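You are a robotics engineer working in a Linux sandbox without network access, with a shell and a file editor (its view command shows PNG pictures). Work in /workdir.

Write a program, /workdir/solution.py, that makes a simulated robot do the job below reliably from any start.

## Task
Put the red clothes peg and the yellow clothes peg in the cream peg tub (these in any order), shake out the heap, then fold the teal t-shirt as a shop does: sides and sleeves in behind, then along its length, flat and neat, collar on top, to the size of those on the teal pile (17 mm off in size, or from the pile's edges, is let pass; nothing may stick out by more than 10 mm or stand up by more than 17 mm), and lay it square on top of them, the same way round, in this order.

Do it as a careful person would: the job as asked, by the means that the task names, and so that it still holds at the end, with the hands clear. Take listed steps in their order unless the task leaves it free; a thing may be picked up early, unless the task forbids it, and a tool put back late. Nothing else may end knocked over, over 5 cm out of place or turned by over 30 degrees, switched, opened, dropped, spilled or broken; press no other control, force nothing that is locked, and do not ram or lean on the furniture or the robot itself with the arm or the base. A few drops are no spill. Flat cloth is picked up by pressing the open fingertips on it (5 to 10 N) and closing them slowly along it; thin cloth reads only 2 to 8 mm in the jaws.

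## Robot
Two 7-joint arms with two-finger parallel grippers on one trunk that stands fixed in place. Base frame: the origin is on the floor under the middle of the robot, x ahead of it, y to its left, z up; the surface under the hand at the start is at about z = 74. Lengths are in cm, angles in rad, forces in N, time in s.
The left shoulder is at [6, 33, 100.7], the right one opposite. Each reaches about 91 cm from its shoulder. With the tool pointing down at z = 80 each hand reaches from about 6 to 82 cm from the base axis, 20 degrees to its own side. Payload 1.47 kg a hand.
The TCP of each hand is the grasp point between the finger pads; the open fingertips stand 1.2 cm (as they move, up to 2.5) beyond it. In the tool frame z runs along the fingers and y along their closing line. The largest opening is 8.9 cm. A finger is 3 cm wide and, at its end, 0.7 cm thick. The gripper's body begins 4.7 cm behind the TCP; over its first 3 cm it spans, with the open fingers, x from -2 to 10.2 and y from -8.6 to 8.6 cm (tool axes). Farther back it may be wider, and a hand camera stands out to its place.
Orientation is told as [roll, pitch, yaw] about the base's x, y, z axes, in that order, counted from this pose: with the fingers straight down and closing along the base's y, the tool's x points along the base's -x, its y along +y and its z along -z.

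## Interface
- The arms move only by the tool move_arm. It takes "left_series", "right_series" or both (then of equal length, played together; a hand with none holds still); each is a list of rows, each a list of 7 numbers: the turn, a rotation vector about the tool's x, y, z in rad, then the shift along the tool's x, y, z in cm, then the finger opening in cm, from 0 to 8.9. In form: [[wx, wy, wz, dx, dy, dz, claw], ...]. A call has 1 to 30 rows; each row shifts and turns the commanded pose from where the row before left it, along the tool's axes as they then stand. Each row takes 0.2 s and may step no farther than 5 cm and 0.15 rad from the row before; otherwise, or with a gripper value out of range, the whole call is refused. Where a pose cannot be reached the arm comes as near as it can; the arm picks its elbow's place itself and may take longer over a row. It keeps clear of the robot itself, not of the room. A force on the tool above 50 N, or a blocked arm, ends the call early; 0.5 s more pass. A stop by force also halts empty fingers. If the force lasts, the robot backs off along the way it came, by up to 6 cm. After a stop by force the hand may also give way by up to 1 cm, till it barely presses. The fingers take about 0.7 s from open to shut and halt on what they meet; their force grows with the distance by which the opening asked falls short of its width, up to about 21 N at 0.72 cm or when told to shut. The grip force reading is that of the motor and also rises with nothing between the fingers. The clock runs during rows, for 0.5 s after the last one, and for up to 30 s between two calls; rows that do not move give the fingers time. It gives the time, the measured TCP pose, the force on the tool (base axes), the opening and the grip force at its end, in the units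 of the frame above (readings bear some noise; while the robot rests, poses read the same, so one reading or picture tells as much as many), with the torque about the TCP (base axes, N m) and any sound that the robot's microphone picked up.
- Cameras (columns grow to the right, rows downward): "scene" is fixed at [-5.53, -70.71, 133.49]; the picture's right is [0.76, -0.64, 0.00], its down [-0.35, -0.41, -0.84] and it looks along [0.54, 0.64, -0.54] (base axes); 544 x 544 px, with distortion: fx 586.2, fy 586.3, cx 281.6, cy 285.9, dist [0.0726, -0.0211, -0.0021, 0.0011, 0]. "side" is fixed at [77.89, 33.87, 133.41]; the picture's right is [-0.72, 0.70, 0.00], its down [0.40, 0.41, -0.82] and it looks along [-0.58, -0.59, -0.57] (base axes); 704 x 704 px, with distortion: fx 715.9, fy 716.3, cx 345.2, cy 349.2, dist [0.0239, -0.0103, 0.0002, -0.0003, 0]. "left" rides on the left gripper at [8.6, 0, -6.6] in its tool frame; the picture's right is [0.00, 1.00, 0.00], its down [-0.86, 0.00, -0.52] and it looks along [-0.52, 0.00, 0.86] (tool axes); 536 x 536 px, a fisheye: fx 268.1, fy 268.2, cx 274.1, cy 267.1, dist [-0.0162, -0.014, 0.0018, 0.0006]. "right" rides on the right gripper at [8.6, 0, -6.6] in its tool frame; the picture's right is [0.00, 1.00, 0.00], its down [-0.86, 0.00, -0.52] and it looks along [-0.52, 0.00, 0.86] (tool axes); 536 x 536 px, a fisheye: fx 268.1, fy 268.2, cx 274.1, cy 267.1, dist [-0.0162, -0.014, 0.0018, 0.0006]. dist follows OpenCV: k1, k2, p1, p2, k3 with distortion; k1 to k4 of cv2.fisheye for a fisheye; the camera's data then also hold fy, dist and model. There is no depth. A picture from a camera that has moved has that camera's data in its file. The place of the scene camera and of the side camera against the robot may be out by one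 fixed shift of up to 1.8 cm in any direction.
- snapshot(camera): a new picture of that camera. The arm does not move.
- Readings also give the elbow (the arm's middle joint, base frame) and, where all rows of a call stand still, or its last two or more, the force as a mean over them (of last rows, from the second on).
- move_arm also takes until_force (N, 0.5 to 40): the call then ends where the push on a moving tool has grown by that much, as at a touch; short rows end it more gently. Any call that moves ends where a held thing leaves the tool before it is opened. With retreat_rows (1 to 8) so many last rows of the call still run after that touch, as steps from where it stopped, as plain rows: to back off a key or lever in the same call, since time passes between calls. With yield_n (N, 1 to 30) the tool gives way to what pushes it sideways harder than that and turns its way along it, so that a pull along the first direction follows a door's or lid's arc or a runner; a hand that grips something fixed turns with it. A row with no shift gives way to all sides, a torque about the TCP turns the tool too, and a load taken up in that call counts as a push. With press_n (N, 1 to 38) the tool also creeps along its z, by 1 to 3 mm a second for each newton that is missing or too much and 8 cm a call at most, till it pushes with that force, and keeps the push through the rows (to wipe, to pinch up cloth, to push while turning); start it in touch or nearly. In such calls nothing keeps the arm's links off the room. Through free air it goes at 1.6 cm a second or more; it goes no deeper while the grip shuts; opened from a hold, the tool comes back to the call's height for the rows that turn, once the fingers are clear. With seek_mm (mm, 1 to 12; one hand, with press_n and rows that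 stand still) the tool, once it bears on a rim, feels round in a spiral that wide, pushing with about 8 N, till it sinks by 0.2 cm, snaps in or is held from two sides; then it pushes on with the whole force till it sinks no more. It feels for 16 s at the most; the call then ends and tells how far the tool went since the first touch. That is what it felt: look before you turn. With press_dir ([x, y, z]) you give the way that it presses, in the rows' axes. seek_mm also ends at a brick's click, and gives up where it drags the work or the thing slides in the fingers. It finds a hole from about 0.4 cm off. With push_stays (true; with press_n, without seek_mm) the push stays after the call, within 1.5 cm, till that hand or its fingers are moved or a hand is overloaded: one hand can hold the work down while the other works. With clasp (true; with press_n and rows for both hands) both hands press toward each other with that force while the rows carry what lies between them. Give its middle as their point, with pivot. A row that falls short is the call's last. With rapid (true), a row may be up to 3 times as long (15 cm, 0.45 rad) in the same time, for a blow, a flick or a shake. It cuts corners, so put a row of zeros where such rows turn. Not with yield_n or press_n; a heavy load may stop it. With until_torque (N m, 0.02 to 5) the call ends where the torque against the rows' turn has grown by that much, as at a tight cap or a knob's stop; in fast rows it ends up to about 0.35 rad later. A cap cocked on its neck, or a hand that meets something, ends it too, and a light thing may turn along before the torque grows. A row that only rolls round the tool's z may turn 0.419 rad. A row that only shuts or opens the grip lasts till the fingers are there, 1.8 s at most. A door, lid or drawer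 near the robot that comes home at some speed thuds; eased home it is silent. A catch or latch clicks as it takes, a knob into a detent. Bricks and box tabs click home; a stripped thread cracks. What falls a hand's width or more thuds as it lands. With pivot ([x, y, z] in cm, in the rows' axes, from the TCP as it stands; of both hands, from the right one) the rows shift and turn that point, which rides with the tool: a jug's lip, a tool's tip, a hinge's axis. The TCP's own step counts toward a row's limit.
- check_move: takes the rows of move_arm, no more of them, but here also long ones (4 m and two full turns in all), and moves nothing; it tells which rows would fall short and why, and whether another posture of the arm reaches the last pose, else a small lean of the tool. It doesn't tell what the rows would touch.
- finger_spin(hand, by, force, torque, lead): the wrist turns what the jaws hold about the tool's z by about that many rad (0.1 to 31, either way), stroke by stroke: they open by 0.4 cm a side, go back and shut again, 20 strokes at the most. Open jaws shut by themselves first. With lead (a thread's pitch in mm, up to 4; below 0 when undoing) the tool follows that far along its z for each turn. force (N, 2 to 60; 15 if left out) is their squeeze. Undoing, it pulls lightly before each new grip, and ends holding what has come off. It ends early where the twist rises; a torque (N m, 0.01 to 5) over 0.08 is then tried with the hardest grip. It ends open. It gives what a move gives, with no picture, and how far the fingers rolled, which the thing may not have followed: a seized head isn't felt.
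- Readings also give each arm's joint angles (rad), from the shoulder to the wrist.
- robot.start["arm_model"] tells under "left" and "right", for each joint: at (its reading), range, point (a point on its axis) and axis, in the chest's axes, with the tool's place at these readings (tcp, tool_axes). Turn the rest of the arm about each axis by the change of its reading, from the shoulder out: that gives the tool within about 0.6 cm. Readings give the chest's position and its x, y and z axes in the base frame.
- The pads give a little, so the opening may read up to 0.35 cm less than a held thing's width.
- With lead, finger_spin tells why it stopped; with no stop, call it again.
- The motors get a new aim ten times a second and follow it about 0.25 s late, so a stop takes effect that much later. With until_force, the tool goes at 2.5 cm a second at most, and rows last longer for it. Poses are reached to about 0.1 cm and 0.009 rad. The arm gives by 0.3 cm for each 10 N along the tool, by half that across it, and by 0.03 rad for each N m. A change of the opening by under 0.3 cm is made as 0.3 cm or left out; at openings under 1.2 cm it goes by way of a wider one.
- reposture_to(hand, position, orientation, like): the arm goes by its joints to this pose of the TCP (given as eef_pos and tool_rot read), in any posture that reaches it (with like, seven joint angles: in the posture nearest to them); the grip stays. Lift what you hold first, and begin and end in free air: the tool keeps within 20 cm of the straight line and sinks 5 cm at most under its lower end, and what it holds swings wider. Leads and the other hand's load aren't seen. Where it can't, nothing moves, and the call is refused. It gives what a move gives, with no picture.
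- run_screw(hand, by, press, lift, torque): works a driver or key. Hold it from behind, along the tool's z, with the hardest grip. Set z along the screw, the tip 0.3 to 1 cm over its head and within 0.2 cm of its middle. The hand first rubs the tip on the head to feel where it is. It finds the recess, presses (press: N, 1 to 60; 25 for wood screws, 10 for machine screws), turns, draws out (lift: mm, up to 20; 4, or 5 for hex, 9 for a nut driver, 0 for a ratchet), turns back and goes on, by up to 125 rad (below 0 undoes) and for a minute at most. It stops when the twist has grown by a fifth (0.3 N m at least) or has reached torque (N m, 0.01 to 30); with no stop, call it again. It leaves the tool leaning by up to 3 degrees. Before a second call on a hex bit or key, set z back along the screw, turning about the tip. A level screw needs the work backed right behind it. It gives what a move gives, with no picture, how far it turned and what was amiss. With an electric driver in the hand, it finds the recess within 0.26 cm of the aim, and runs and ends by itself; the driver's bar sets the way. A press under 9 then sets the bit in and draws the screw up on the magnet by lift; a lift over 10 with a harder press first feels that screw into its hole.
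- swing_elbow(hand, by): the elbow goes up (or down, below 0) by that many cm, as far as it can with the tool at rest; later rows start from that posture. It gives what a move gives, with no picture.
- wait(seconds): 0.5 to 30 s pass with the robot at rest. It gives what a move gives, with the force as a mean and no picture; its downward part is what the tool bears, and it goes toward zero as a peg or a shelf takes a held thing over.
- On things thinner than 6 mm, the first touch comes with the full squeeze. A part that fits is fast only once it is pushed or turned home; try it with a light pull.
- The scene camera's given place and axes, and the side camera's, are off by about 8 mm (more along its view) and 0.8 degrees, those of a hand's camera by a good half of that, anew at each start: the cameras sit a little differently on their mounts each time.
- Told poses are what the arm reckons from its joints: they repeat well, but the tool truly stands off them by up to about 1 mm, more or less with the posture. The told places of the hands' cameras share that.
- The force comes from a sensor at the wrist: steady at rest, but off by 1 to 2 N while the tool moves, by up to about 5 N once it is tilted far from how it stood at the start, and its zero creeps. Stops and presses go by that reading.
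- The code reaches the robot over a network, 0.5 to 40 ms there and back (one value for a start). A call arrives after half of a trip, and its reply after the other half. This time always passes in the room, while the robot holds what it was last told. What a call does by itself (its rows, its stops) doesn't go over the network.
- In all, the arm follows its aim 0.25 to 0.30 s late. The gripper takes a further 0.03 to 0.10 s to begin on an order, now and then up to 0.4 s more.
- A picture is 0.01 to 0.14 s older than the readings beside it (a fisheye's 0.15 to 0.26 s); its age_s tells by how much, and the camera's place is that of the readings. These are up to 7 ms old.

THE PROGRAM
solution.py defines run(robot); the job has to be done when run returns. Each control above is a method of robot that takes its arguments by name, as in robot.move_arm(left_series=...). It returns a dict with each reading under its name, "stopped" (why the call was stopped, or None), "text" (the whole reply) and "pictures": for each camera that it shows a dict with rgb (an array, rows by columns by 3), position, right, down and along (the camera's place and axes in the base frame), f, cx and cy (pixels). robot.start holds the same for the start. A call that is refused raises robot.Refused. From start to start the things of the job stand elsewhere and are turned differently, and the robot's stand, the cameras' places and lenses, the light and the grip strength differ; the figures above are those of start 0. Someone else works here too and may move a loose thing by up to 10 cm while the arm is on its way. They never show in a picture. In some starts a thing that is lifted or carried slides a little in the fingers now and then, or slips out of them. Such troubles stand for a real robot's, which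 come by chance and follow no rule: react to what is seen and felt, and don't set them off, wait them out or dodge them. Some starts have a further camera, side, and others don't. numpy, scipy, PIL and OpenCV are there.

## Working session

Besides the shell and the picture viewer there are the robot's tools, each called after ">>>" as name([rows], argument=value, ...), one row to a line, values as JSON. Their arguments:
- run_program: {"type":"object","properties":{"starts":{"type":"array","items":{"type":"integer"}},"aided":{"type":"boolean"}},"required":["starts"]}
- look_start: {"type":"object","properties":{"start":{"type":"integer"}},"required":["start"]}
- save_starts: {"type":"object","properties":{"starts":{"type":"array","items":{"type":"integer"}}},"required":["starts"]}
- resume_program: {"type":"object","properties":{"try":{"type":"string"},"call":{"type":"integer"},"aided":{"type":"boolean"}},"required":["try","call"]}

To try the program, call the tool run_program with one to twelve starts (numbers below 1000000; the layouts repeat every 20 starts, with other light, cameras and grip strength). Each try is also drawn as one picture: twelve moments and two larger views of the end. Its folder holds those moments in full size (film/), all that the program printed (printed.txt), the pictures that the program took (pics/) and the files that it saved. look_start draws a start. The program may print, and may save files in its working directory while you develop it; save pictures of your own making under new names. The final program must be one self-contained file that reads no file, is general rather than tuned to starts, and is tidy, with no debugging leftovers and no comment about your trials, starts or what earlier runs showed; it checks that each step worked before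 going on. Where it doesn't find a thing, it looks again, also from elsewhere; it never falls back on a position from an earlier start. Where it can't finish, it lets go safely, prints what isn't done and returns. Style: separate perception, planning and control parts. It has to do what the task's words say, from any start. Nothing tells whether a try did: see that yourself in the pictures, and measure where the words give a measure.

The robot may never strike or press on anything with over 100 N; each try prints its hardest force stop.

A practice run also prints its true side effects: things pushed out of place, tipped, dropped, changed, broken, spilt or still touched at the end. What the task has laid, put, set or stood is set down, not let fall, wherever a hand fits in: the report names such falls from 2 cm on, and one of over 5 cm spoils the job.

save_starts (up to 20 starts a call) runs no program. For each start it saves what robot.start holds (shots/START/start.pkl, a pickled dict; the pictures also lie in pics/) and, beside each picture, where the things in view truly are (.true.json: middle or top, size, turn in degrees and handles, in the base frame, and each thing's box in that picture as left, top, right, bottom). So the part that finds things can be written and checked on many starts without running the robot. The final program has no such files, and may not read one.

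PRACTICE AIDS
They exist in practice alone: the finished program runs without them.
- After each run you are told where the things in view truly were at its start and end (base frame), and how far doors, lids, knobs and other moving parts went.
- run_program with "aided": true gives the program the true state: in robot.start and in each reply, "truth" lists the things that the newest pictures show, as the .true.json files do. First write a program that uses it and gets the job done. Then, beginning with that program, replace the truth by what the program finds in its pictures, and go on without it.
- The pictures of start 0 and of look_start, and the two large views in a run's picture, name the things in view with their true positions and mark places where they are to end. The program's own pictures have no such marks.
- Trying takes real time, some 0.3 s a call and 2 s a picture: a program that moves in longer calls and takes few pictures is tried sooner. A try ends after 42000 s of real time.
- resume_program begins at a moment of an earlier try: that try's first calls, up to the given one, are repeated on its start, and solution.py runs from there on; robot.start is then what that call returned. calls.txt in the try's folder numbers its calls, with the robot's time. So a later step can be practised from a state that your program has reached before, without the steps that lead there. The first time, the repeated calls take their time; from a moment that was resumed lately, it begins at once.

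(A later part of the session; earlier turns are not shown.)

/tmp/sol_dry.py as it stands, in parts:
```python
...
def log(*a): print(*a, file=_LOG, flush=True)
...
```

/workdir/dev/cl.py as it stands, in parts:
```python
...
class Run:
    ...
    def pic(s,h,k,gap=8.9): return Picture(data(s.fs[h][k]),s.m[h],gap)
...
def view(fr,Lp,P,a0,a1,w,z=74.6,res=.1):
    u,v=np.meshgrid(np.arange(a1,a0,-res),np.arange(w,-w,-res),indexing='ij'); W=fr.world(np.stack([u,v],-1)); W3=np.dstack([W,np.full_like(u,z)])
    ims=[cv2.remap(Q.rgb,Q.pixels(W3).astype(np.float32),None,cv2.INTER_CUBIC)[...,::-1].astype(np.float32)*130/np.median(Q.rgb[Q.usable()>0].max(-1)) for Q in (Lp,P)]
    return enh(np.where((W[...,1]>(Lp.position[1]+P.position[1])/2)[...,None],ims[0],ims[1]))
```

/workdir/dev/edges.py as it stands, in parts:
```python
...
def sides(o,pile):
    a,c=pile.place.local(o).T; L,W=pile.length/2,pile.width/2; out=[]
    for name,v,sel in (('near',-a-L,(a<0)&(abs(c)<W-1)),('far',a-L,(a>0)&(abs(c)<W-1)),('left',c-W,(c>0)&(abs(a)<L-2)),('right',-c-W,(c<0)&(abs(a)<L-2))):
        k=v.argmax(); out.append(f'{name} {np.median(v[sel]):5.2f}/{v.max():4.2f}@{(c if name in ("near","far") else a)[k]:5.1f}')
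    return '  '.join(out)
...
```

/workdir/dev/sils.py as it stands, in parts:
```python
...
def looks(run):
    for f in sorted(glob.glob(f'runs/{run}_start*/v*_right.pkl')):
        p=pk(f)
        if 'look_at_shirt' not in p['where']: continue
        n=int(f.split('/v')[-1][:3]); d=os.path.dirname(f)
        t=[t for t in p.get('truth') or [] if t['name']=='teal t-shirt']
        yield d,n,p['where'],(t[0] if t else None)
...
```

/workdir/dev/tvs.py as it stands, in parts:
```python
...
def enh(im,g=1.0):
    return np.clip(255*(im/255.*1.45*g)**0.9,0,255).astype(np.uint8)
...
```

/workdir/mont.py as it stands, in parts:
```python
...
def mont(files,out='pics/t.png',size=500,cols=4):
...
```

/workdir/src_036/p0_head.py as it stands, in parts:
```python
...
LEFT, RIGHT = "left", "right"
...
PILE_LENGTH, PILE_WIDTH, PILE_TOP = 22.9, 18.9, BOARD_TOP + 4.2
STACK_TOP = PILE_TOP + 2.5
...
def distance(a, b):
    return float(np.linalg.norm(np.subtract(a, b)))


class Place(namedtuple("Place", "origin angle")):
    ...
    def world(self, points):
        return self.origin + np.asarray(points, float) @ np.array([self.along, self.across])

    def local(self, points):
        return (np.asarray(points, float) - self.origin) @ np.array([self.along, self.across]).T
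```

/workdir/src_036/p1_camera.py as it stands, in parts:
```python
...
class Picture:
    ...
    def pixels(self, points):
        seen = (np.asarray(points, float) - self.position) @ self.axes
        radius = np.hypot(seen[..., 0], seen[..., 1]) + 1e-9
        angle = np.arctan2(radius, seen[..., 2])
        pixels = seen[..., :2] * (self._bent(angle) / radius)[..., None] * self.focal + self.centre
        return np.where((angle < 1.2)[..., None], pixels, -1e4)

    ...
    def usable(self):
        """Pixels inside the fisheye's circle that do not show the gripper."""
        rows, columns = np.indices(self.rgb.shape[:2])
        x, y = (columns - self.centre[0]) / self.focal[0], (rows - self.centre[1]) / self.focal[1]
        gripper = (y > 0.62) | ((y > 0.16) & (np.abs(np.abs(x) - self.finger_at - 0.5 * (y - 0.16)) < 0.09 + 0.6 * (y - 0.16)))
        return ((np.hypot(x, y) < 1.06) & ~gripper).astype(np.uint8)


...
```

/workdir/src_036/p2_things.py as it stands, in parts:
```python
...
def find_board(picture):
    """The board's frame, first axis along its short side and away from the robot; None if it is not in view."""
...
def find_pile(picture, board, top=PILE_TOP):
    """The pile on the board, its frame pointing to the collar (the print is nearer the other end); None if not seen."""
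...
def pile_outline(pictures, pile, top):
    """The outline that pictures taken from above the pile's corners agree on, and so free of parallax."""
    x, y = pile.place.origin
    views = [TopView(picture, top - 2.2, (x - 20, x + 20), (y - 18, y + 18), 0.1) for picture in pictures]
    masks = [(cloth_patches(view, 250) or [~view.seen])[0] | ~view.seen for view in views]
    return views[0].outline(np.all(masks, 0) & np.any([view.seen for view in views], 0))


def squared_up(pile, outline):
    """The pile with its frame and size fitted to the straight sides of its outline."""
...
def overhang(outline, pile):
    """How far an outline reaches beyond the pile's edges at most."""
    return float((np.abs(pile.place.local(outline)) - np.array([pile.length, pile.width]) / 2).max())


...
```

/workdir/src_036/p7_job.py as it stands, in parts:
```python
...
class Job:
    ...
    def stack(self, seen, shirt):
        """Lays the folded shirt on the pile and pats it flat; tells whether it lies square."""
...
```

>>> run_program(starts=[161,163,166,168,169,170,172,173,176,178,191,194])

```text
start 161: the program ran to its end; ended at 267 s after 152 calls; force stops 0; side effects: none; picture: runs/036_start161/film.png
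truly, at the start (base frame, cm): red clothes peg middle [38.3, -33.5, 75.6], turned -95.0 degrees; peg tub top [49.2, -38.2, 75.2], turned -99.0 degrees; yellow clothes peg middle [35.2, -39.7, 75.6], turned -104.0 degrees; teal t-shirt middle [44.9, 0.3, 77.0], its own corners (two of the hem, then the upper outer ends) [[37.8, -0.5, 74.2], [43.3, 0.1, 74.1], [48.5, -9.9, 74.1], [38.9, 7.8, 74.1]], the middle of its top edge [53.5, -2.4, 74.4], 20% lying open; folded teal t-shirt middle [39.1, -55.0, 77.9], turned -97.0 degrees; folded teal t-shirt middle [40.1, -55.4, 75.8], turned -100.0 degrees; plywood shirt board middle [40.6, -48.5, 74.4], turned -99.0 degrees; cream peg tub middle [49.2, -38.2, 76.8], turned -99.0 degrees
truly, at the end (base frame, cm): red clothes peg middle [49.8, -37.1, 76.0], turned -99.0 degrees; peg tub top [49.4, -38.8, 75.2], turned -99.0 degrees; yellow clothes peg middle [49.3, -40.4, 76.0], turned -99.0 degrees; teal t-shirt middle [38.5, -55.0, 80.1], its own corners (two of the hem, then the upper outer ends) [[47.5, -52.6, 80.1], [45.8, -60.0, 79.8], [41.8, -59.3, 79.8], [39.9, -52.3, 80.1]], the middle of its top edge [50.1, -56.1, 79.1], 29% lying open; folded teal t-shirt middle [39.2, -55.6, 77.9], turned -98.0 degrees; folded teal t-shirt middle [40.1, -56.0, 75.8], turned -100.0 degrees; plywood shirt board middle [40.7, -49.1, 74.4], turned -99.0 degrees; cream peg tub middle [49.4, -38.8, 76.8], turned -99.0 degrees; pink washing tub middle [60.5, 33.7, 77.5], turned 17.0 degrees

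start 163: the program ran to its end; ended at 1669 s after 752 calls; force stops 0; side effects: none; picture: runs/036_start163/film.png
truly, at the start (base frame, cm): red clothes peg middle [44.7, -38.7, 75.6], turned 154.0 degrees; peg tub top [55.5, -43.3, 75.2], turned -91.0 degrees; yellow clothes peg middle [44.0, -45.5, 75.6], turned -87.0 degrees; teal t-shirt middle [48.1, -7.3, 77.0], its own corners (two of the hem, then the upper outer ends) [[55.2, -6.5, 74.2], [49.7, -7.1, 74.1], [44.5, 2.9, 74.1], [54.1, -14.8, 74.1]], the middle of its top edge [39.5, -4.6, 74.4], 20% lying open; cream peg tub middle [55.5, -43.3, 76.8], turned -91.0 degrees; folded teal t-shirt middle [47.6, -61.3, 77.9], turned -90.0 degrees; plywood shirt board middle [48.3, -54.6, 74.4], turned -91.0 degrees; folded teal t-shirt middle [48.6, -61.0, 75.8], turned -93.0 degrees
truly, at the end (base frame, cm): red clothes peg middle [55.7, -41.5, 76.0], turned 88.0 degrees; peg tub top [55.8, -43.6, 75.2], turned -92.0 degrees; yellow clothes peg middle [55.8, -45.1, 76.0], turned -90.0 degrees; teal t-shirt middle [46.9, -61.5, 80.1], its own corners (two of the hem, then the upper outer ends) [[55.3, -58.3, 79.5], [51.5, -66.8, 80.3], [52.3, -62.4, 79.1], [49.5, -66.1, 80.8]], the middle of its top edge [58.8, -61.6, 79.1], 30% lying open; folded teal t-shirt middle [47.6, -61.8, 77.9], turned -91.0 degrees; folded teal t-shirt middle [48.6, -61.5, 75.8], turned -93.0 degrees; plywood shirt board middle [48.4, -55.1, 74.4], turned -92.0 degrees; cream peg tub middle [55.8, -43.6, 76.8], turned -92.0 degrees; pink washing tub middle [61.5, 31.9, 77.5], turned 11.0 degrees

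start 166: the program ran to its end; ended at 305 s after 167 calls; force stops 0; side effects: none; picture: runs/036_start166/film.png
truly, at the start (base frame, cm): red clothes peg middle [40.2, -32.0, 75.6], turned -91.0 degrees; peg tub top [51.4, -36.0, 75.2], turned -95.0 degrees; yellow clothes peg middle [39.7, -37.4, 75.6], turned -91.0 degrees; teal t-shirt middle [49.9, 0.3, 77.0], its own corners (two of the hem, then the upper outer ends) [[42.8, -0.5, 74.2], [48.3, 0.1, 74.1], [53.5, -9.9, 74.1], [43.9, 7.8, 74.1]], the middle of its top edge [58.5, -2.4, 74.4], 20% lying open; folded teal t-shirt middle [42.2, -53.4, 77.9], turned -94.0 degrees; plywood shirt board middle [43.3, -46.8, 74.4], turned -95.0 degrees; cream peg tub middle [51.4, -36.0, 76.8], turned -95.0 degrees; folded teal t-shirt middle [43.2, -53.5, 75.8], turned -97.0 degrees
truly, at the end (base frame, cm): red clothes peg middle [51.9, -34.4, 76.0], turned -95.0 degrees; peg tub top [51.5, -36.3, 75.2], turned -96.0 degrees; yellow clothes peg middle [51.7, -37.7, 76.0], turned -96.0 degrees; teal t-shirt middle [41.3, -53.1, 80.1], its own corners (two of the hem, then the upper outer ends) [[50.6, -50.7, 80.5], [49.5, -57.6, 79.8], [43.6, -58.5, 79.8], [41.3, -48.6, 80.3]], the middle of its top edge [52.9, -53.0, 79.1], 29% lying open; folded teal t-shirt middle [42.2, -53.7, 77.9], turned -94.0 degrees; folded teal t-shirt middle [43.2, -53.8, 75.8], turned -97.0 degrees; plywood shirt board middle [43.4, -47.1, 74.4], turned -96.0 degrees; cream peg tub middle [51.5, -36.3, 76.8], turned -96.0 degrees

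start 168: the program ran to its end; ended at 355 s after 192 calls; force stops 0; side effects: none; picture: runs/036_start168/film.png
truly, at the start (base frame, cm): red clothes peg middle [37.8, -29.9, 75.6], turned 140.0 degrees; peg tub top [48.6, -34.7, 75.2], turned -88.0 degrees; yellow clothes peg middle [37.3, -37.6, 75.6], turned -84.0 degrees; teal t-shirt middle [43.1, -2.2, 77.0], its own corners (two of the hem, then the upper outer ends) [[50.2, -1.5, 74.2], [44.7, -2.1, 74.1], [39.5, 7.9, 74.1], [49.1, -9.8, 74.1]], the middle of its top edge [34.5, 0.4, 74.4], 20% lying open; folded teal t-shirt middle [41.9, -53.1, 77.9], turned -86.0 degrees; folded teal t-shirt middle [43.1, -52.5, 75.8], turned -89.0 degrees; plywood shirt board middle [42.1, -46.4, 74.4], turned -88.0 degrees; cream peg tub middle [48.6, -34.7, 76.8], turned -88.0 degrees
truly, at the end (base frame, cm): red clothes peg middle [48.8, -33.5, 76.0], turned 89.0 degrees; peg tub top [48.7, -34.9, 75.2], turned -89.0 degrees; yellow clothes peg middle [49.0, -36.4, 76.0], turned -86.0 degrees; teal t-shirt middle [40.3, -52.2, 80.2], its own corners (two of the hem, then the upper outer ends) [[47.9, -49.4, 80.0], [47.1, -54.2, 80.0], [44.6, -57.4, 80.4], [39.6, -48.7, 80.0]], the middle of its top edge [52.4, -50.9, 79.1], 28% lying open; folded teal t-shirt middle [41.6, -53.3, 77.9], turned -87.0 degrees; folded teal t-shirt middle [42.6, -52.8, 75.8], turned -90.0 degrees; plywood shirt board middle [41.9, -46.6, 74.4], turned -89.0 degrees; cream peg tub middle [48.7, -34.9, 76.8], turned -89.0 degrees

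start 169: the program ran to its end; ended at 364 s after 196 calls; force stops 0; side effects: none; picture: runs/036_start169/film.png
truly, at the start (base frame, cm): red clothes peg middle [37.0, -30.7, 75.6], turned -85.0 degrees; peg tub top [48.5, -33.5, 75.2], turned -89.0 degrees; yellow clothes peg middle [37.1, -36.2, 75.6], turned -85.0 degrees; teal t-shirt middle [43.1, -2.2, 77.0], its own corners (two of the hem, then the upper outer ends) [[50.2, -1.5, 74.2], [44.7, -2.1, 74.1], [39.5, 7.9, 74.1], [49.1, -9.8, 74.1]], the middle of its top edge [34.5, 0.4, 74.4], 20% lying open; folded teal t-shirt middle [41.3, -51.8, 77.9], turned -88.0 degrees; folded teal t-shirt middle [42.3, -51.3, 75.8], turned -90.0 degrees; plywood shirt board middle [41.7, -45.1, 74.4], turned -89.0 degrees; cream peg tub middle [48.5, -33.5, 76.8], turned -89.0 degrees
truly, at the end (base frame, cm): red clothes peg middle [48.9, -31.6, 76.0], turned -88.0 degrees; peg tub top [48.7, -33.5, 75.2], turned -88.0 degrees; yellow clothes peg middle [49.0, -35.0, 76.0], turned -87.0 degrees; teal t-shirt middle [41.0, -51.7, 80.1], its own corners (two of the hem, then the upper outer ends) [[49.2, -47.9, 79.1], [49.9, -55.0, 79.7], [43.3, -56.5, 79.8], [39.2, -52.9, 79.6]], the middle of its top edge [52.5, -50.7, 79.1], 28% lying open; folded teal t-shirt middle [42.0, -51.8, 77.9], turned -87.0 degrees; folded teal t-shirt middle [42.9, -51.3, 75.8], turned -89.0 degrees; plywood shirt board middle [42.1, -45.2, 74.4], turned -88.0 degrees; cream peg tub middle [48.7, -33.5, 76.8], turned -88.0 degrees

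start 170: the program ran to its end; ended at 387 s after 200 calls; force stops 0; side effects: none; picture: runs/036_start170/film.png
truly, at the start (base frame, cm): red clothes peg middle [32.8, -31.8, 75.6], turned 84.0 degrees; peg tub top [48.8, -34.7, 75.2], turned -89.0 degrees; yellow clothes peg middle [34.9, -36.7, 75.6], turned 117.0 degrees; teal t-shirt middle [43.1, -2.3, 77.0], its own corners (two of the hem, then the upper outer ends) [[50.2, -1.5, 74.2], [44.7, -2.1, 74.1], [39.5, 7.9, 74.1], [49.1, -9.8, 74.1]], the middle of its top edge [34.5, 0.4, 74.4], 20% lying open; folded teal t-shirt middle [41.5, -53.0, 77.9], turned -88.0 degrees; folded teal t-shirt middle [42.5, -52.5, 75.8], turned -91.0 degrees; plywood shirt board middle [41.9, -46.3, 74.4], turned -89.0 degrees; cream peg tub middle [48.8, -34.7, 76.8], turned -89.0 degrees
truly, at the end (base frame, cm): red clothes peg middle [49.1, -33.4, 76.0], turned 87.0 degrees; peg tub top [48.7, -35.1, 75.2], turned -91.0 degrees; yellow clothes peg middle [49.0, -36.7, 76.0], turned 89.0 degrees; teal t-shirt middle [39.8, -52.8, 80.1], its own corners (two of the hem, then the upper outer ends) [[48.0, -50.1, 79.9], [46.6, -56.4, 79.7], [39.7, -57.4, 79.9], [41.4, -55.6, 80.8]], the middle of its top edge [52.1, -53.2, 79.1], 29% lying open; folded teal t-shirt middle [41.0, -53.2, 77.9], turned -89.0 degrees; folded teal t-shirt middle [42.0, -52.8, 75.8], turned -92.0 degrees; plywood shirt board middle [41.6, -46.5, 74.4], turned -91.0 degrees; cream peg tub middle [48.7, -35.1, 76.8], turned -91.0 degrees; pink washing tub middle [55.5, 33.7, 77.5], turned 19.0 degrees

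start 172: the program ran to its end; ended at 963 s after 471 calls; force stops 0; side effects: none; picture: runs/036_start172/film.png
truly, at the start (base frame, cm): red clothes peg middle [42.2, -37.5, 75.6], turned -86.0 degrees; peg tub top [53.7, -40.6, 75.2], turned -90.0 degrees; yellow clothes peg middle [39.8, -42.5, 75.6], turned -92.0 degrees; teal t-shirt middle [48.1, -7.3, 77.0], its own corners (two of the hem, then the upper outer ends) [[55.2, -6.5, 74.2], [49.7, -7.1, 74.1], [44.5, 2.9, 74.1], [54.1, -14.8, 74.1]], the middle of its top edge [39.5, -4.6, 74.4], 20% lying open; folded teal t-shirt middle [46.1, -58.7, 77.9], turned -89.0 degrees; folded teal t-shirt middle [47.1, -58.3, 75.8], turned -91.0 degrees; plywood shirt board middle [46.7, -52.0, 74.4], turned -90.0 degrees; cream peg tub middle [53.7, -40.6, 76.8], turned -90.0 degrees
truly, at the end (base frame, cm): red clothes peg middle [54.0, -38.8, 76.0], turned -89.0 degrees; peg tub top [53.7, -40.8, 75.2], turned -92.0 degrees; yellow clothes peg middle [54.2, -42.2, 76.0], turned -87.0 degrees; teal t-shirt middle [45.0, -58.2, 80.1], its own corners (two of the hem, then the upper outer ends) [[54.0, -55.9, 80.0], [52.8, -62.2, 79.8], [47.7, -62.2, 80.2], [49.4, -55.1, 80.2]], the middle of its top edge [57.1, -58.6, 79.1], 29% lying open; folded teal t-shirt middle [45.7, -58.7, 77.9], turned -91.0 degrees; folded teal t-shirt middle [46.6, -58.5, 75.8], turned -93.0 degrees; plywood shirt board middle [46.3, -52.1, 74.4], turned -92.0 degrees; cream peg tub middle [53.7, -40.8, 76.8], turned -92.0 degrees

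start 173: the program ran to its end; ended at 334 s after 185 calls; force stops 0; side effects: none; picture: runs/036_start173/film.png
truly, at the start (base frame, cm): red clothes peg middle [37.2, -38.1, 75.6], turned -92.0 degrees; peg tub top [48.3, -42.3, 75.2], turned -96.0 degrees; yellow clothes peg middle [37.6, -42.8, 75.6], turned 75.0 degrees; teal t-shirt middle [43.1, -7.2, 77.0], its own corners (two of the hem, then the upper outer ends) [[50.2, -6.5, 74.2], [44.7, -7.1, 74.1], [39.5, 2.9, 74.1], [49.1, -14.8, 74.1]], the middle of its top edge [34.5, -4.6, 74.4], 20% lying open; folded teal t-shirt middle [38.9, -59.6, 77.9], turned -95.0 degrees; folded teal t-shirt middle [39.9, -59.8, 75.8], turned -97.0 degrees; plywood shirt board middle [40.1, -53.0, 74.4], turned -96.0 degrees; cream peg tub middle [48.3, -42.3, 76.8], turned -96.0 degrees
truly, at the end (base frame, cm): red clothes peg middle [47.9, -41.5, 76.0], turned -96.0 degrees; peg tub top [48.1, -43.0, 75.2], turned -97.0 degrees; yellow clothes peg middle [47.6, -44.7, 76.0], turned 84.0 degrees; teal t-shirt middle [37.1, -59.8, 80.1], its own corners (two of the hem, then the upper outer ends) [[45.2, -58.1, 79.5], [42.9, -64.4, 80.1], [42.5, -61.9, 79.5], [38.8, -64.2, 80.5]], the middle of its top edge [49.3, -60.8, 79.1], 30% lying open; folded teal t-shirt middle [38.4, -60.1, 77.9], turned -96.0 degrees; folded teal t-shirt middle [39.4, -60.3, 75.8], turned -98.0 degrees; plywood shirt board middle [39.7, -53.5, 74.4], turned -97.0 degrees; cream peg tub middle [48.1, -43.0, 76.8], turned -97.0 degrees; pink washing tub middle [63.4, 26.5, 77.5], turned -8.0 degrees

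start 176: the program ran to its end; ended at 346 s after 188 calls; force stops 0; side effects: none; picture: runs/036_start176/film.png
truly, at the start (base frame, cm): red clothes peg middle [37.5, -32.1, 75.6], turned -85.0 degrees; peg tub top [49.1, -34.9, 75.2], turned -89.0 degrees; yellow clothes peg middle [37.6, -37.6, 75.6], turned -85.0 degrees; teal t-shirt middle [43.1, -2.3, 77.0], its own corners (two of the hem, then the upper outer ends) [[50.2, -1.5, 74.2], [44.7, -2.1, 74.1], [39.5, 7.9, 74.1], [49.1, -9.8, 74.1]], the middle of its top edge [34.5, 0.4, 74.4], 20% lying open; folded teal t-shirt middle [41.8, -53.2, 77.9], turned -88.0 degrees; folded teal t-shirt middle [42.8, -52.7, 75.8], turned -91.0 degrees; plywood shirt board middle [42.2, -46.5, 74.4], turned -89.0 degrees; cream peg tub middle [49.1, -34.9, 76.8], turned -89.0 degrees
truly, at the end (base frame, cm): red clothes peg middle [49.3, -33.6, 76.0], turned -90.0 degrees; peg tub top [49.3, -35.3, 75.2], turned -90.0 degrees; yellow clothes peg middle [49.1, -37.0, 76.0], turned -88.0 degrees; teal t-shirt middle [40.9, -52.7, 80.2], its own corners (two of the hem, then the upper outer ends) [[47.2, -49.6, 80.0], [47.3, -57.2, 80.1], [45.0, -58.1, 80.5], [42.1, -48.0, 80.3]], the middle of its top edge [51.9, -52.9, 79.1], 28% lying open; folded teal t-shirt middle [41.9, -53.5, 77.9], turned -88.0 degrees; folded teal t-shirt middle [42.9, -53.0, 75.8], turned -91.0 degrees; plywood shirt board middle [42.3, -46.8, 74.4], turned -90.0 degrees; cream peg tub middle [49.3, -35.3, 76.8], turned -90.0 degrees

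start 178: the program ran to its end; ended at 367 s after 193 calls; force stops 0; side effects: none; picture: runs/036_start178/film.png
truly, at the start (base frame, cm): red clothes peg middle [41.1, -43.3, 75.6], turned -83.0 degrees; peg tub top [52.7, -45.7, 75.2], turned -87.0 degrees; yellow clothes peg middle [41.3, -48.8, 75.6], turned -83.0 degrees; teal t-shirt middle [48.1, -12.2, 77.0], its own corners (two of the hem, then the upper outer ends) [[55.2, -11.5, 74.2], [49.7, -12.1, 74.1], [44.5, -2.1, 74.1], [54.1, -19.8, 74.1]], the middle of its top edge [39.5, -9.6, 74.4], 20% lying open; cream peg tub middle [52.7, -45.7, 76.8], turned -87.0 degrees; plywood shirt board middle [46.2, -57.5, 74.4], turned -87.0 degrees; folded teal t-shirt middle [46.0, -64.2, 77.9], turned -86.0 degrees; folded teal t-shirt middle [47.3, -63.6, 75.8], turned -89.0 degrees
truly, at the end (base frame, cm): red clothes peg middle [53.0, -44.3, 76.0], turned -89.0 degrees; peg tub top [52.9, -46.1, 75.2], turned -88.0 degrees; yellow clothes peg middle [53.2, -47.6, 76.0], turned -89.0 degrees; teal t-shirt middle [44.3, -64.2, 80.2], its own corners (two of the hem, then the upper outer ends) [[52.4, -62.4, 80.1], [46.9, -68.7, 80.9], [43.8, -67.2, 79.5], [43.8, -64.3, 79.5]], the middle of its top edge [56.8, -64.1, 79.1], 30% lying open; folded teal t-shirt middle [46.2, -64.1, 77.9], turned -89.0 degrees; folded teal t-shirt middle [47.3, -63.9, 75.8], turned -89.0 degrees; plywood shirt board middle [46.3, -57.9, 74.4], turned -88.0 degrees; cream peg tub middle [52.9, -46.1, 76.8], turned -88.0 degrees; pink washing tub middle [67.9, 22.6, 77.5], turned -2.0 degrees

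start 191: the program ran to its end; ended at 338 s after 185 calls; force stops 0; side effects: none; picture: runs/036_start191/film.png
truly, at the start (base frame, cm): red clothes peg middle [37.7, -38.2, 75.6], turned -126.0 degrees; peg tub top [47.2, -40.9, 75.2], turned -89.0 degrees; yellow clothes peg middle [35.7, -43.6, 75.6], turned -85.0 degrees; teal t-shirt middle [43.1, -7.2, 77.0], its own corners (two of the hem, then the upper outer ends) [[50.2, -6.5, 74.2], [44.7, -7.1, 74.1], [39.5, 2.9, 74.1], [49.1, -14.8, 74.1]], the middle of its top edge [34.5, -4.6, 74.4], 20% lying open; folded teal t-shirt middle [40.0, -59.2, 77.9], turned -88.0 degrees; cream peg tub middle [47.2, -40.9, 76.8], turned -89.0 degrees; folded teal t-shirt middle [41.0, -58.7, 75.8], turned -90.0 degrees; plywood shirt board middle [40.4, -52.5, 74.4], turned -89.0 degrees
truly, at the end (base frame, cm): red clothes peg middle [47.2, -39.4, 76.0], turned -86.0 degrees; peg tub top [47.2, -41.3, 75.2], turned -89.0 degrees; yellow clothes peg middle [47.3, -42.7, 76.0], turned -89.0 degrees; teal t-shirt middle [38.8, -59.3, 80.0], its own corners (two of the hem, then the upper outer ends) [[47.2, -55.8, 79.7], [46.7, -62.1, 79.7], [40.8, -62.0, 80.1], [42.3, -55.4, 79.9]], the middle of its top edge [50.8, -58.8, 79.1], 29% lying open; folded teal t-shirt middle [40.1, -59.6, 77.9], turned -88.0 degrees; folded teal t-shirt middle [41.1, -59.1, 75.8], turned -90.0 degrees; plywood shirt board middle [40.4, -52.9, 74.4], turned -89.0 degrees; cream peg tub middle [47.2, -41.3, 76.8], turned -89.0 degrees

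start 194: the program ran to its end; ended at 362 s after 192 calls; force stops 0; side effects: none; picture: runs/036_start194/film.png
truly, at the start (base frame, cm): red clothes peg middle [37.5, -32.4, 75.6], turned -92.0 degrees; peg tub top [48.6, -36.6, 75.2], turned -96.0 degrees; yellow clothes peg middle [36.9, -37.9, 75.6], turned -92.0 degrees; teal t-shirt middle [43.1, -2.2, 77.0], its own corners (two of the hem, then the upper outer ends) [[50.2, -1.5, 74.2], [44.7, -2.1, 74.1], [39.5, 7.9, 74.1], [49.1, -9.8, 74.1]], the middle of its top edge [34.5, 0.4, 74.4], 20% lying open; folded teal t-shirt middle [39.2, -53.9, 77.9], turned -95.0 degrees; folded teal t-shirt middle [40.2, -54.1, 75.8], turned -97.0 degrees; plywood shirt board middle [40.4, -47.3, 74.4], turned -96.0 degrees; cream peg tub middle [48.6, -36.6, 76.8], turned -96.0 degrees
truly, at the end (base frame, cm): red clothes peg middle [49.2, -35.2, 76.0], turned -96.0 degrees; peg tub top [48.8, -37.0, 75.2], turned -96.0 degrees; yellow clothes peg middle [48.6, -38.5, 76.0], turned -94.0 degrees; teal t-shirt middle [38.0, -53.7, 80.1], its own corners (two of the hem, then the upper outer ends) [[46.9, -50.8, 80.0], [44.3, -58.1, 80.3], [41.0, -56.9, 80.3], [38.5, -49.2, 80.4]], the middle of its top edge [50.3, -54.3, 79.1], 30% lying open; folded teal t-shirt middle [39.3, -54.2, 77.9], turned -95.0 degrees; folded teal t-shirt middle [40.3, -54.4, 75.8], turned -98.0 degrees; plywood shirt board middle [40.6, -47.7, 74.4], turned -96.0 degrees; cream peg tub middle [48.8, -37.0, 76.8], turned -96.0 degrees
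```

```bash
cd /workdir; for d in runs/036_*; do echo "$d: $(cat $d/printed.txt | head -3) $(ls $d/pics | wc -l)"; done; ls runs/036_start161 runs/036_start161/pics runs/036_start161/film | head -120 | tr '\n' ' '; tail -30 runs/036_start161/calls.txt | cut -c1-150; du -sh runs/036_*; df -h /workdir | tail -1
```

```text
runs/036_start161:  92
runs/036_start163:  308
runs/036_start166:  96
runs/036_start168:  108
runs/036_start169:  108
runs/036_start170:  108
runs/036_start172:  212
runs/036_start173:  104
runs/036_start176:  104
runs/036_start178:  108
runs/036_start191:  104
runs/036_start194:  108
runs/036_start161: calls.txt film film.png pics printed.txt solution.py  runs/036_start161/film: 00_0s.png 01_18s.png 02_35s.png 03_53s.png 04_73s.png 05_93s.png 06_113s.png 07_136s.png 08_162s.png 09_196s.png 10_231s.png 11_267s.png  runs/036_start161/pics: 000_left.json 000_left.png 000_right.json 000_right.png 000_scene.json 000_scene.png 000_side.json 000_side.png 002_left.json 002_left.png 003_right.json 003_right.png 005_left.json 005_left.png 006_right.json 006_right.png 009_left.json 009_left.png 010_right.json 010_right.png 012_left.json 012_left.png 013_right.json 013_right.png 016_right.json 016_right.png 018_right.json 018_right.png 020_right.json 020_right.png 026_right.json 026_right.png 035_right.json 035_right.png 037_right.json 037_right.png 039_right.json 039_right.png 045_right.json 045_right.png 054_right.json 054_right.png 058_left.json 058_left.png 059_right.json 059_right.png 077_left.json 077_left.png 078_right.json 078_right.png 090_left.json 090_left.png 091_right.json 091_right.png 103_left.json 103_left.png 104_right.json 104_right.png 114_left.json 114_left.png 115_right.json 115_right.png 127_left.json 127_left.png 128_right.json 128_right.png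 130_right.json 130_right.png 136_right.json 136_right.png 139_right.json 139_right.png 141_right.json 141_right.png 143_left.json 143_left.png 144_right.json 144_right.png 162_right.json 162_right.png 165_right.json 165_right.png 172_right.json 172_right.png 174_right.json 174_right.png 180_right.json 180_right.png 182_right.json 182_right.png 184_right.json 184_right.png 123 199.0 s move_arm
124 202.8 s move_arm
125 207.0 s move_arm
126 208.9 s move_arm
127 211.1 s move_arm
128 214.6 s move_arm
129 218.6 s move_arm
130 222.6 s move_arm
131 226.5 s move_arm
132 228.7 s move_arm
133 228.8 s snapshot
134 230.9 s move_arm
135 231.0 s snapshot
136 232.4 s move_arm
137 238.4 s move_arm
138 240.7 s move_arm
139 246.9 s move_arm
140 249.3 s move_arm
141 249.3 s snapshot
142 252.3 s move_arm
143 252.3 s snapshot
144 255.1 s move_arm
145 258.7 s move_arm
146 259.8 s move_arm
147 261.8 s move_arm
148 261.8 s snapshot
149 264.0 s move_arm
150 264.1 s snapshot
151 266.9 s move_arm
152 266.9 s snapshot
20M	runs/036_start161
52M	runs/036_start163
21M	runs/036_start166
23M	runs/036_start168
22M	runs/036_start169
25M	runs/036_start170
38M	runs/036_start172
22M	runs/036_start173
19M	runs/036_start176
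25M	runs/036_start178
22M	runs/036_start191
22M	runs/036_start194
/dev/vda        252G  8.1G   74G  10% /
```

View /workdir/runs/036_start161/film.png

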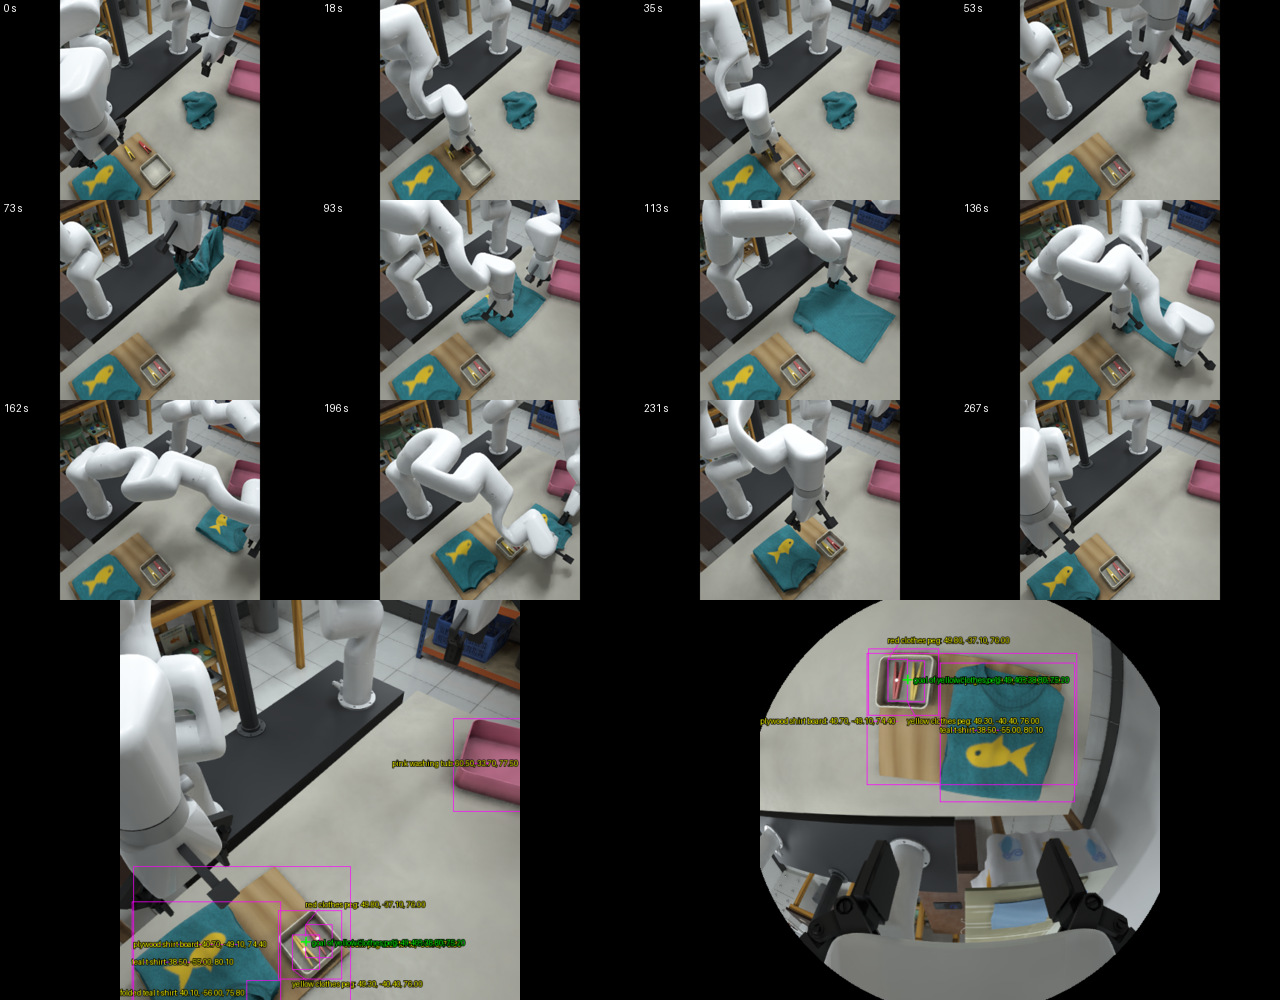

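```bash
cd /workdir; mkdir -p keep; for d in runs/036_*; do mkdir -p keep/$(basename $d); cp -r $d/pics keep/$(basename $d)/p; done
cat > dev/meas.py <<'E'
"""meas.py run [starts]: final stack of clean runs: overhang per side, stereo heights, picture"""
exec(open('/workdir/dev/cl.py').read())
run=sys.argv[1]; starts=sys.argv[2:] or [d.split('start')[1] for d in sorted(glob.glob(f'runs/{run}_start*'))]
def sides(o,pile):
    a,c=pile.place.local(o).T; L,W=pile.length/2,pile.width/2; out=[]
    for name,v,sel in (('near',-a-L,(a<0)&(abs(c)<W-1)),('far',a-L,(a>0)&(abs(c)<W-1)),('left',c-W,(c>0)&(abs(a)<L-2)),('right',-c-W,(c<0)&(abs(a)<L-2))):
        out.append(f'{name} {np.median(v[sel]):5.2f}/{v.max():4.2f}')
    return '  '.join(out)
ims=[];ims2=[]
for n in starts:
    R=Run(run,n); ns=[R.no(f) for f in R.fs[RIGHT]]; D=[json.load(open(f[:-4]+'.json')) for f in R.fs[RIGHT]]
    tr=[k for k in range(6,len(ns)-1) if abs(D[k]['position'][2]-108)<.5 and abs(D[k+1]['position'][2]-108)<.5 and distance(D[k]['position'],D[k+1]['position'])>20 and abs(D[k]['right'][1])<.5]
    looks=[b for a,b in R.looks()]; print(n)
    for k in tr:
        Ps=[R.pic(RIGHT,k),R.pic(RIGHT,k+1)]
        if abs(D[k-1]['position'][2]-112)<.5:
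            P=R.pic(RIGHT,k-1); b=find_board(P); p0=find_pile(P,b); o=pile_outline(Ps,p0,PILE_TOP); pile=squared_up(p0,o); print(f'   {ns[k]} pile {pile.length:.2f} x {pile.width:.2f}')
        else:
            o=pile_outline(Ps,pile,STACK_TOP); print(f'   {ns[k]} stack',sides(o,pile),f'| {overhang(o,pile):.2f}'); last=Ps
    fr=pile.place; res=.08; Ps=last
    u,v=np.meshgrid(np.arange(14,-14,-res),np.arange(14,-14,-res),indexing='ij'); w=fr.world(np.stack([u,v],-1)); zs=np.arange(78.5,85.5,.1); C=[]
    G=[np.log(cv2.GaussianBlur(P.rgb.astype(np.float32).mean(-1),(0,0),.9)+8) for P in Ps]
    for z in zs:
        I=[cv2.remap(g,P.pixels(np.dstack([w,np.full_like(u,z)])).astype(np.float32),None,cv2.INTER_LINEAR) for P,g in zip(Ps,G)]
        I=[i-cv2.GaussianBlur(i,(0,0),9) for i in I]; B=lambda x:cv2.GaussianBlur(x,(0,0),8)
        C.append(B(I[0]*I[1])/np.sqrt(B(I[0]**2)*B(I[1]**2)+1e-9))
    C=np.array(C); H=zs[C.argmax(0)]; q=C.max(0); inside=(abs(u)<10)&(abs(v)<8.3); good=inside&(q>.6)
    print(f'      height median {np.median(H[good]):.1f} p90 {np.percentile(H[good],90):.1f} (share {good.sum()/inside.sum():.2f})')
    Pk=R.pic(RIGHT,len(ns)-1); b=find_board(Pk); pl=find_pile(Pk,b,STACK_TOP).place
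    res=.06; u,v=np.meshgrid(np.arange(15,-15,-res),np.arange(15,-15,-res),indexing='ij'); w=pl.world(np.stack([u,v],-1))
    im=enh(cv2.remap(Pk.rgb,Pk.pixels(np.dstack([w,np.full_like(u,80.6)])).astype(np.float32),None,cv2.INTER_CUBIC)[...,::-1].copy(),130/np.median(Pk.rgb[Pk.usable()>0].max(-1)))
    qq=lambda x,y:(int((15-y)/res),int((15-x)/res)); cv2.rectangle(im,qq(11.45,9.45),qq(-11.45,-9.45),(0,0,255),1)
    cv2.putText(im,f'{run}_{n}',(3,22),0,.8,(0,0,0),2); ims.append(im)
mont(ims,size=400,cols=4)
E
time python dev/meas.py 036
```

```text
161
   139 pile 22.31 x 17.69
   162 stack near  0.17/0.37  far -0.53/0.57  left  0.76/1.35  right  0.50/0.86 | 1.35
   172 stack near  0.08/0.30  far -0.40/0.67  left  0.23/0.67  right  0.36/0.53 | 0.67
      height median 81.5 p90 82.2 (share 0.70)
163
   784 pile 22.17 x 18.02
   805 stack near  0.20/0.45  far -0.13/1.00  left  0.27/0.51  right  0.15/0.57 | 1.00
      height median 81.0 p90 81.6 (share 0.65)
166
   156 pile 22.60 x 17.89
   179 stack near  0.34/0.56  far -0.76/0.55  left  0.29/0.91  right  0.68/1.06 | 1.06
   188 stack near  0.31/0.54  far -0.81/0.37  left  0.04/0.28  right  0.34/0.62 | 0.62
      height median 81.7 p90 82.2 (share 0.67)
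168
   179 pile 22.42 x 17.90
   205 stack near  0.43/0.66  far -0.41/1.19  left  1.14/1.25  right -0.27/0.10 | 1.25
   212 stack near  0.42/0.70  far -0.39/1.19  left  0.75/1.04  right -0.23/0.01 | 1.19
   218 stack near  0.34/0.63  far -0.25/1.19  left  0.71/0.91  right -0.27/0.02 | 1.19
      height median 81.8 p90 82.5 (share 0.68)
169
   177 pile 22.45 x 17.84
   203 stack near -0.08/0.09  far -0.74/0.57  left  1.00/1.27  right  1.10/1.48 | 1.48
   212 stack near -0.36/-0.16  far -0.51/0.78  left  0.78/0.97  right  0.54/0.91 | 0.97
   221 stack near -0.43/-0.27  far -0.42/0.78  left  0.40/0.69  right  0.72/1.04 | 1.04
      height median 81.3 p90 82.0 (share 0.66)
170
   194 pile 22.50 x 18.07
   216 stack near  0.56/0.75  far -0.25/0.45  left  0.87/1.18  right  0.28/0.67 | 1.18
   225 stack near  0.65/0.66  far -0.35/0.35  left  0.18/0.38  right  0.46/0.57 | 0.66
      height median 81.8 p90 82.3 (share 0.56)
172
   314 pile 22.49 x 18.14
   335 stack near  0.04/0.17  far -0.34/0.18  left  0.60/2.22  right  0.32/0.85 | 2.22
   478 pile 22.27 x 18.00
   498 stack near  0.14/0.27  far  0.02/1.27  left  0.88/1.01  right  1.10/1.79 | 1.79
   507 stack near  0.29/0.44  far  0.11/1.18  left  0.75/1.04  right  0.75/0.87 | 1.18
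   515 stack near  0.23/0.36  far  0.20/1.28  left  0.38/0.56  right  0.40/0.80 | 1.28
      height median 81.9 p90 82.9 (share 0.66)
173
   178 pile 22.12 x 18.04
   201 stack near  0.79/0.92  far -0.40/0.84  left  0.19/0.58  right  0.51/0.79 | 0.92
   208 stack near  0.79/0.92  far -0.41/0.75  left  0.17/0.59  right  0.14/0.45 | 0.92
      height median 80.8 p90 81.2 (share 0.67)
176
   181 pile 22.22 x 17.94
   204 stack near  0.14/0.31  far -0.62/0.26  left  0.69/0.88  right  0.04/0.62 | 0.88
   213 stack near  0.14/0.39  far -0.54/0.36  left  0.33/0.64  right  0.14/0.37 | 0.64
      height median 81.1 p90 82.0 (share 0.61)
178
   178 pile 22.39 x 17.87
   202 stack near  0.94/1.09  far -0.61/0.48  left  0.27/0.46  right  1.29/1.69 | 1.69
   209 stack near  0.95/1.21  far -0.52/0.87  left  0.85/1.03  right  0.35/0.77 | 1.21
   218 stack near  0.89/1.24  far -0.40/0.97  left  0.50/0.75  right  0.60/0.88 | 1.24
      height median 81.4 p90 82.1 (share 0.62)
191
   180 pile 22.18 x 17.93
   203 stack near  0.41/0.56  far -0.54/0.76  left  0.58/1.13  right  0.25/0.50 | 1.13
   209 stack near  0.43/0.61  far -0.54/0.76  left  0.52/0.74  right  0.38/0.67 | 0.76
      height median 80.9 p90 81.2 (share 0.72)
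194
   176 pile 22.42 x 17.93
   199 stack near  0.72/1.02  far -0.41/1.16  left  0.80/1.24  right  0.88/1.21 | 1.24
   208 stack near  0.74/1.09  far -0.32/1.17  left  0.47/0.67  right  0.73/0.96 | 1.17
   217 stack near  0.63/1.04  far -0.38/1.07  left  0.33/0.56  right  0.51/0.75 | 1.07
      height median 81.2 p90 81.9 (share 0.68)
real	1m19.954s
user	1m6.833s
sys	0m4.451s
```

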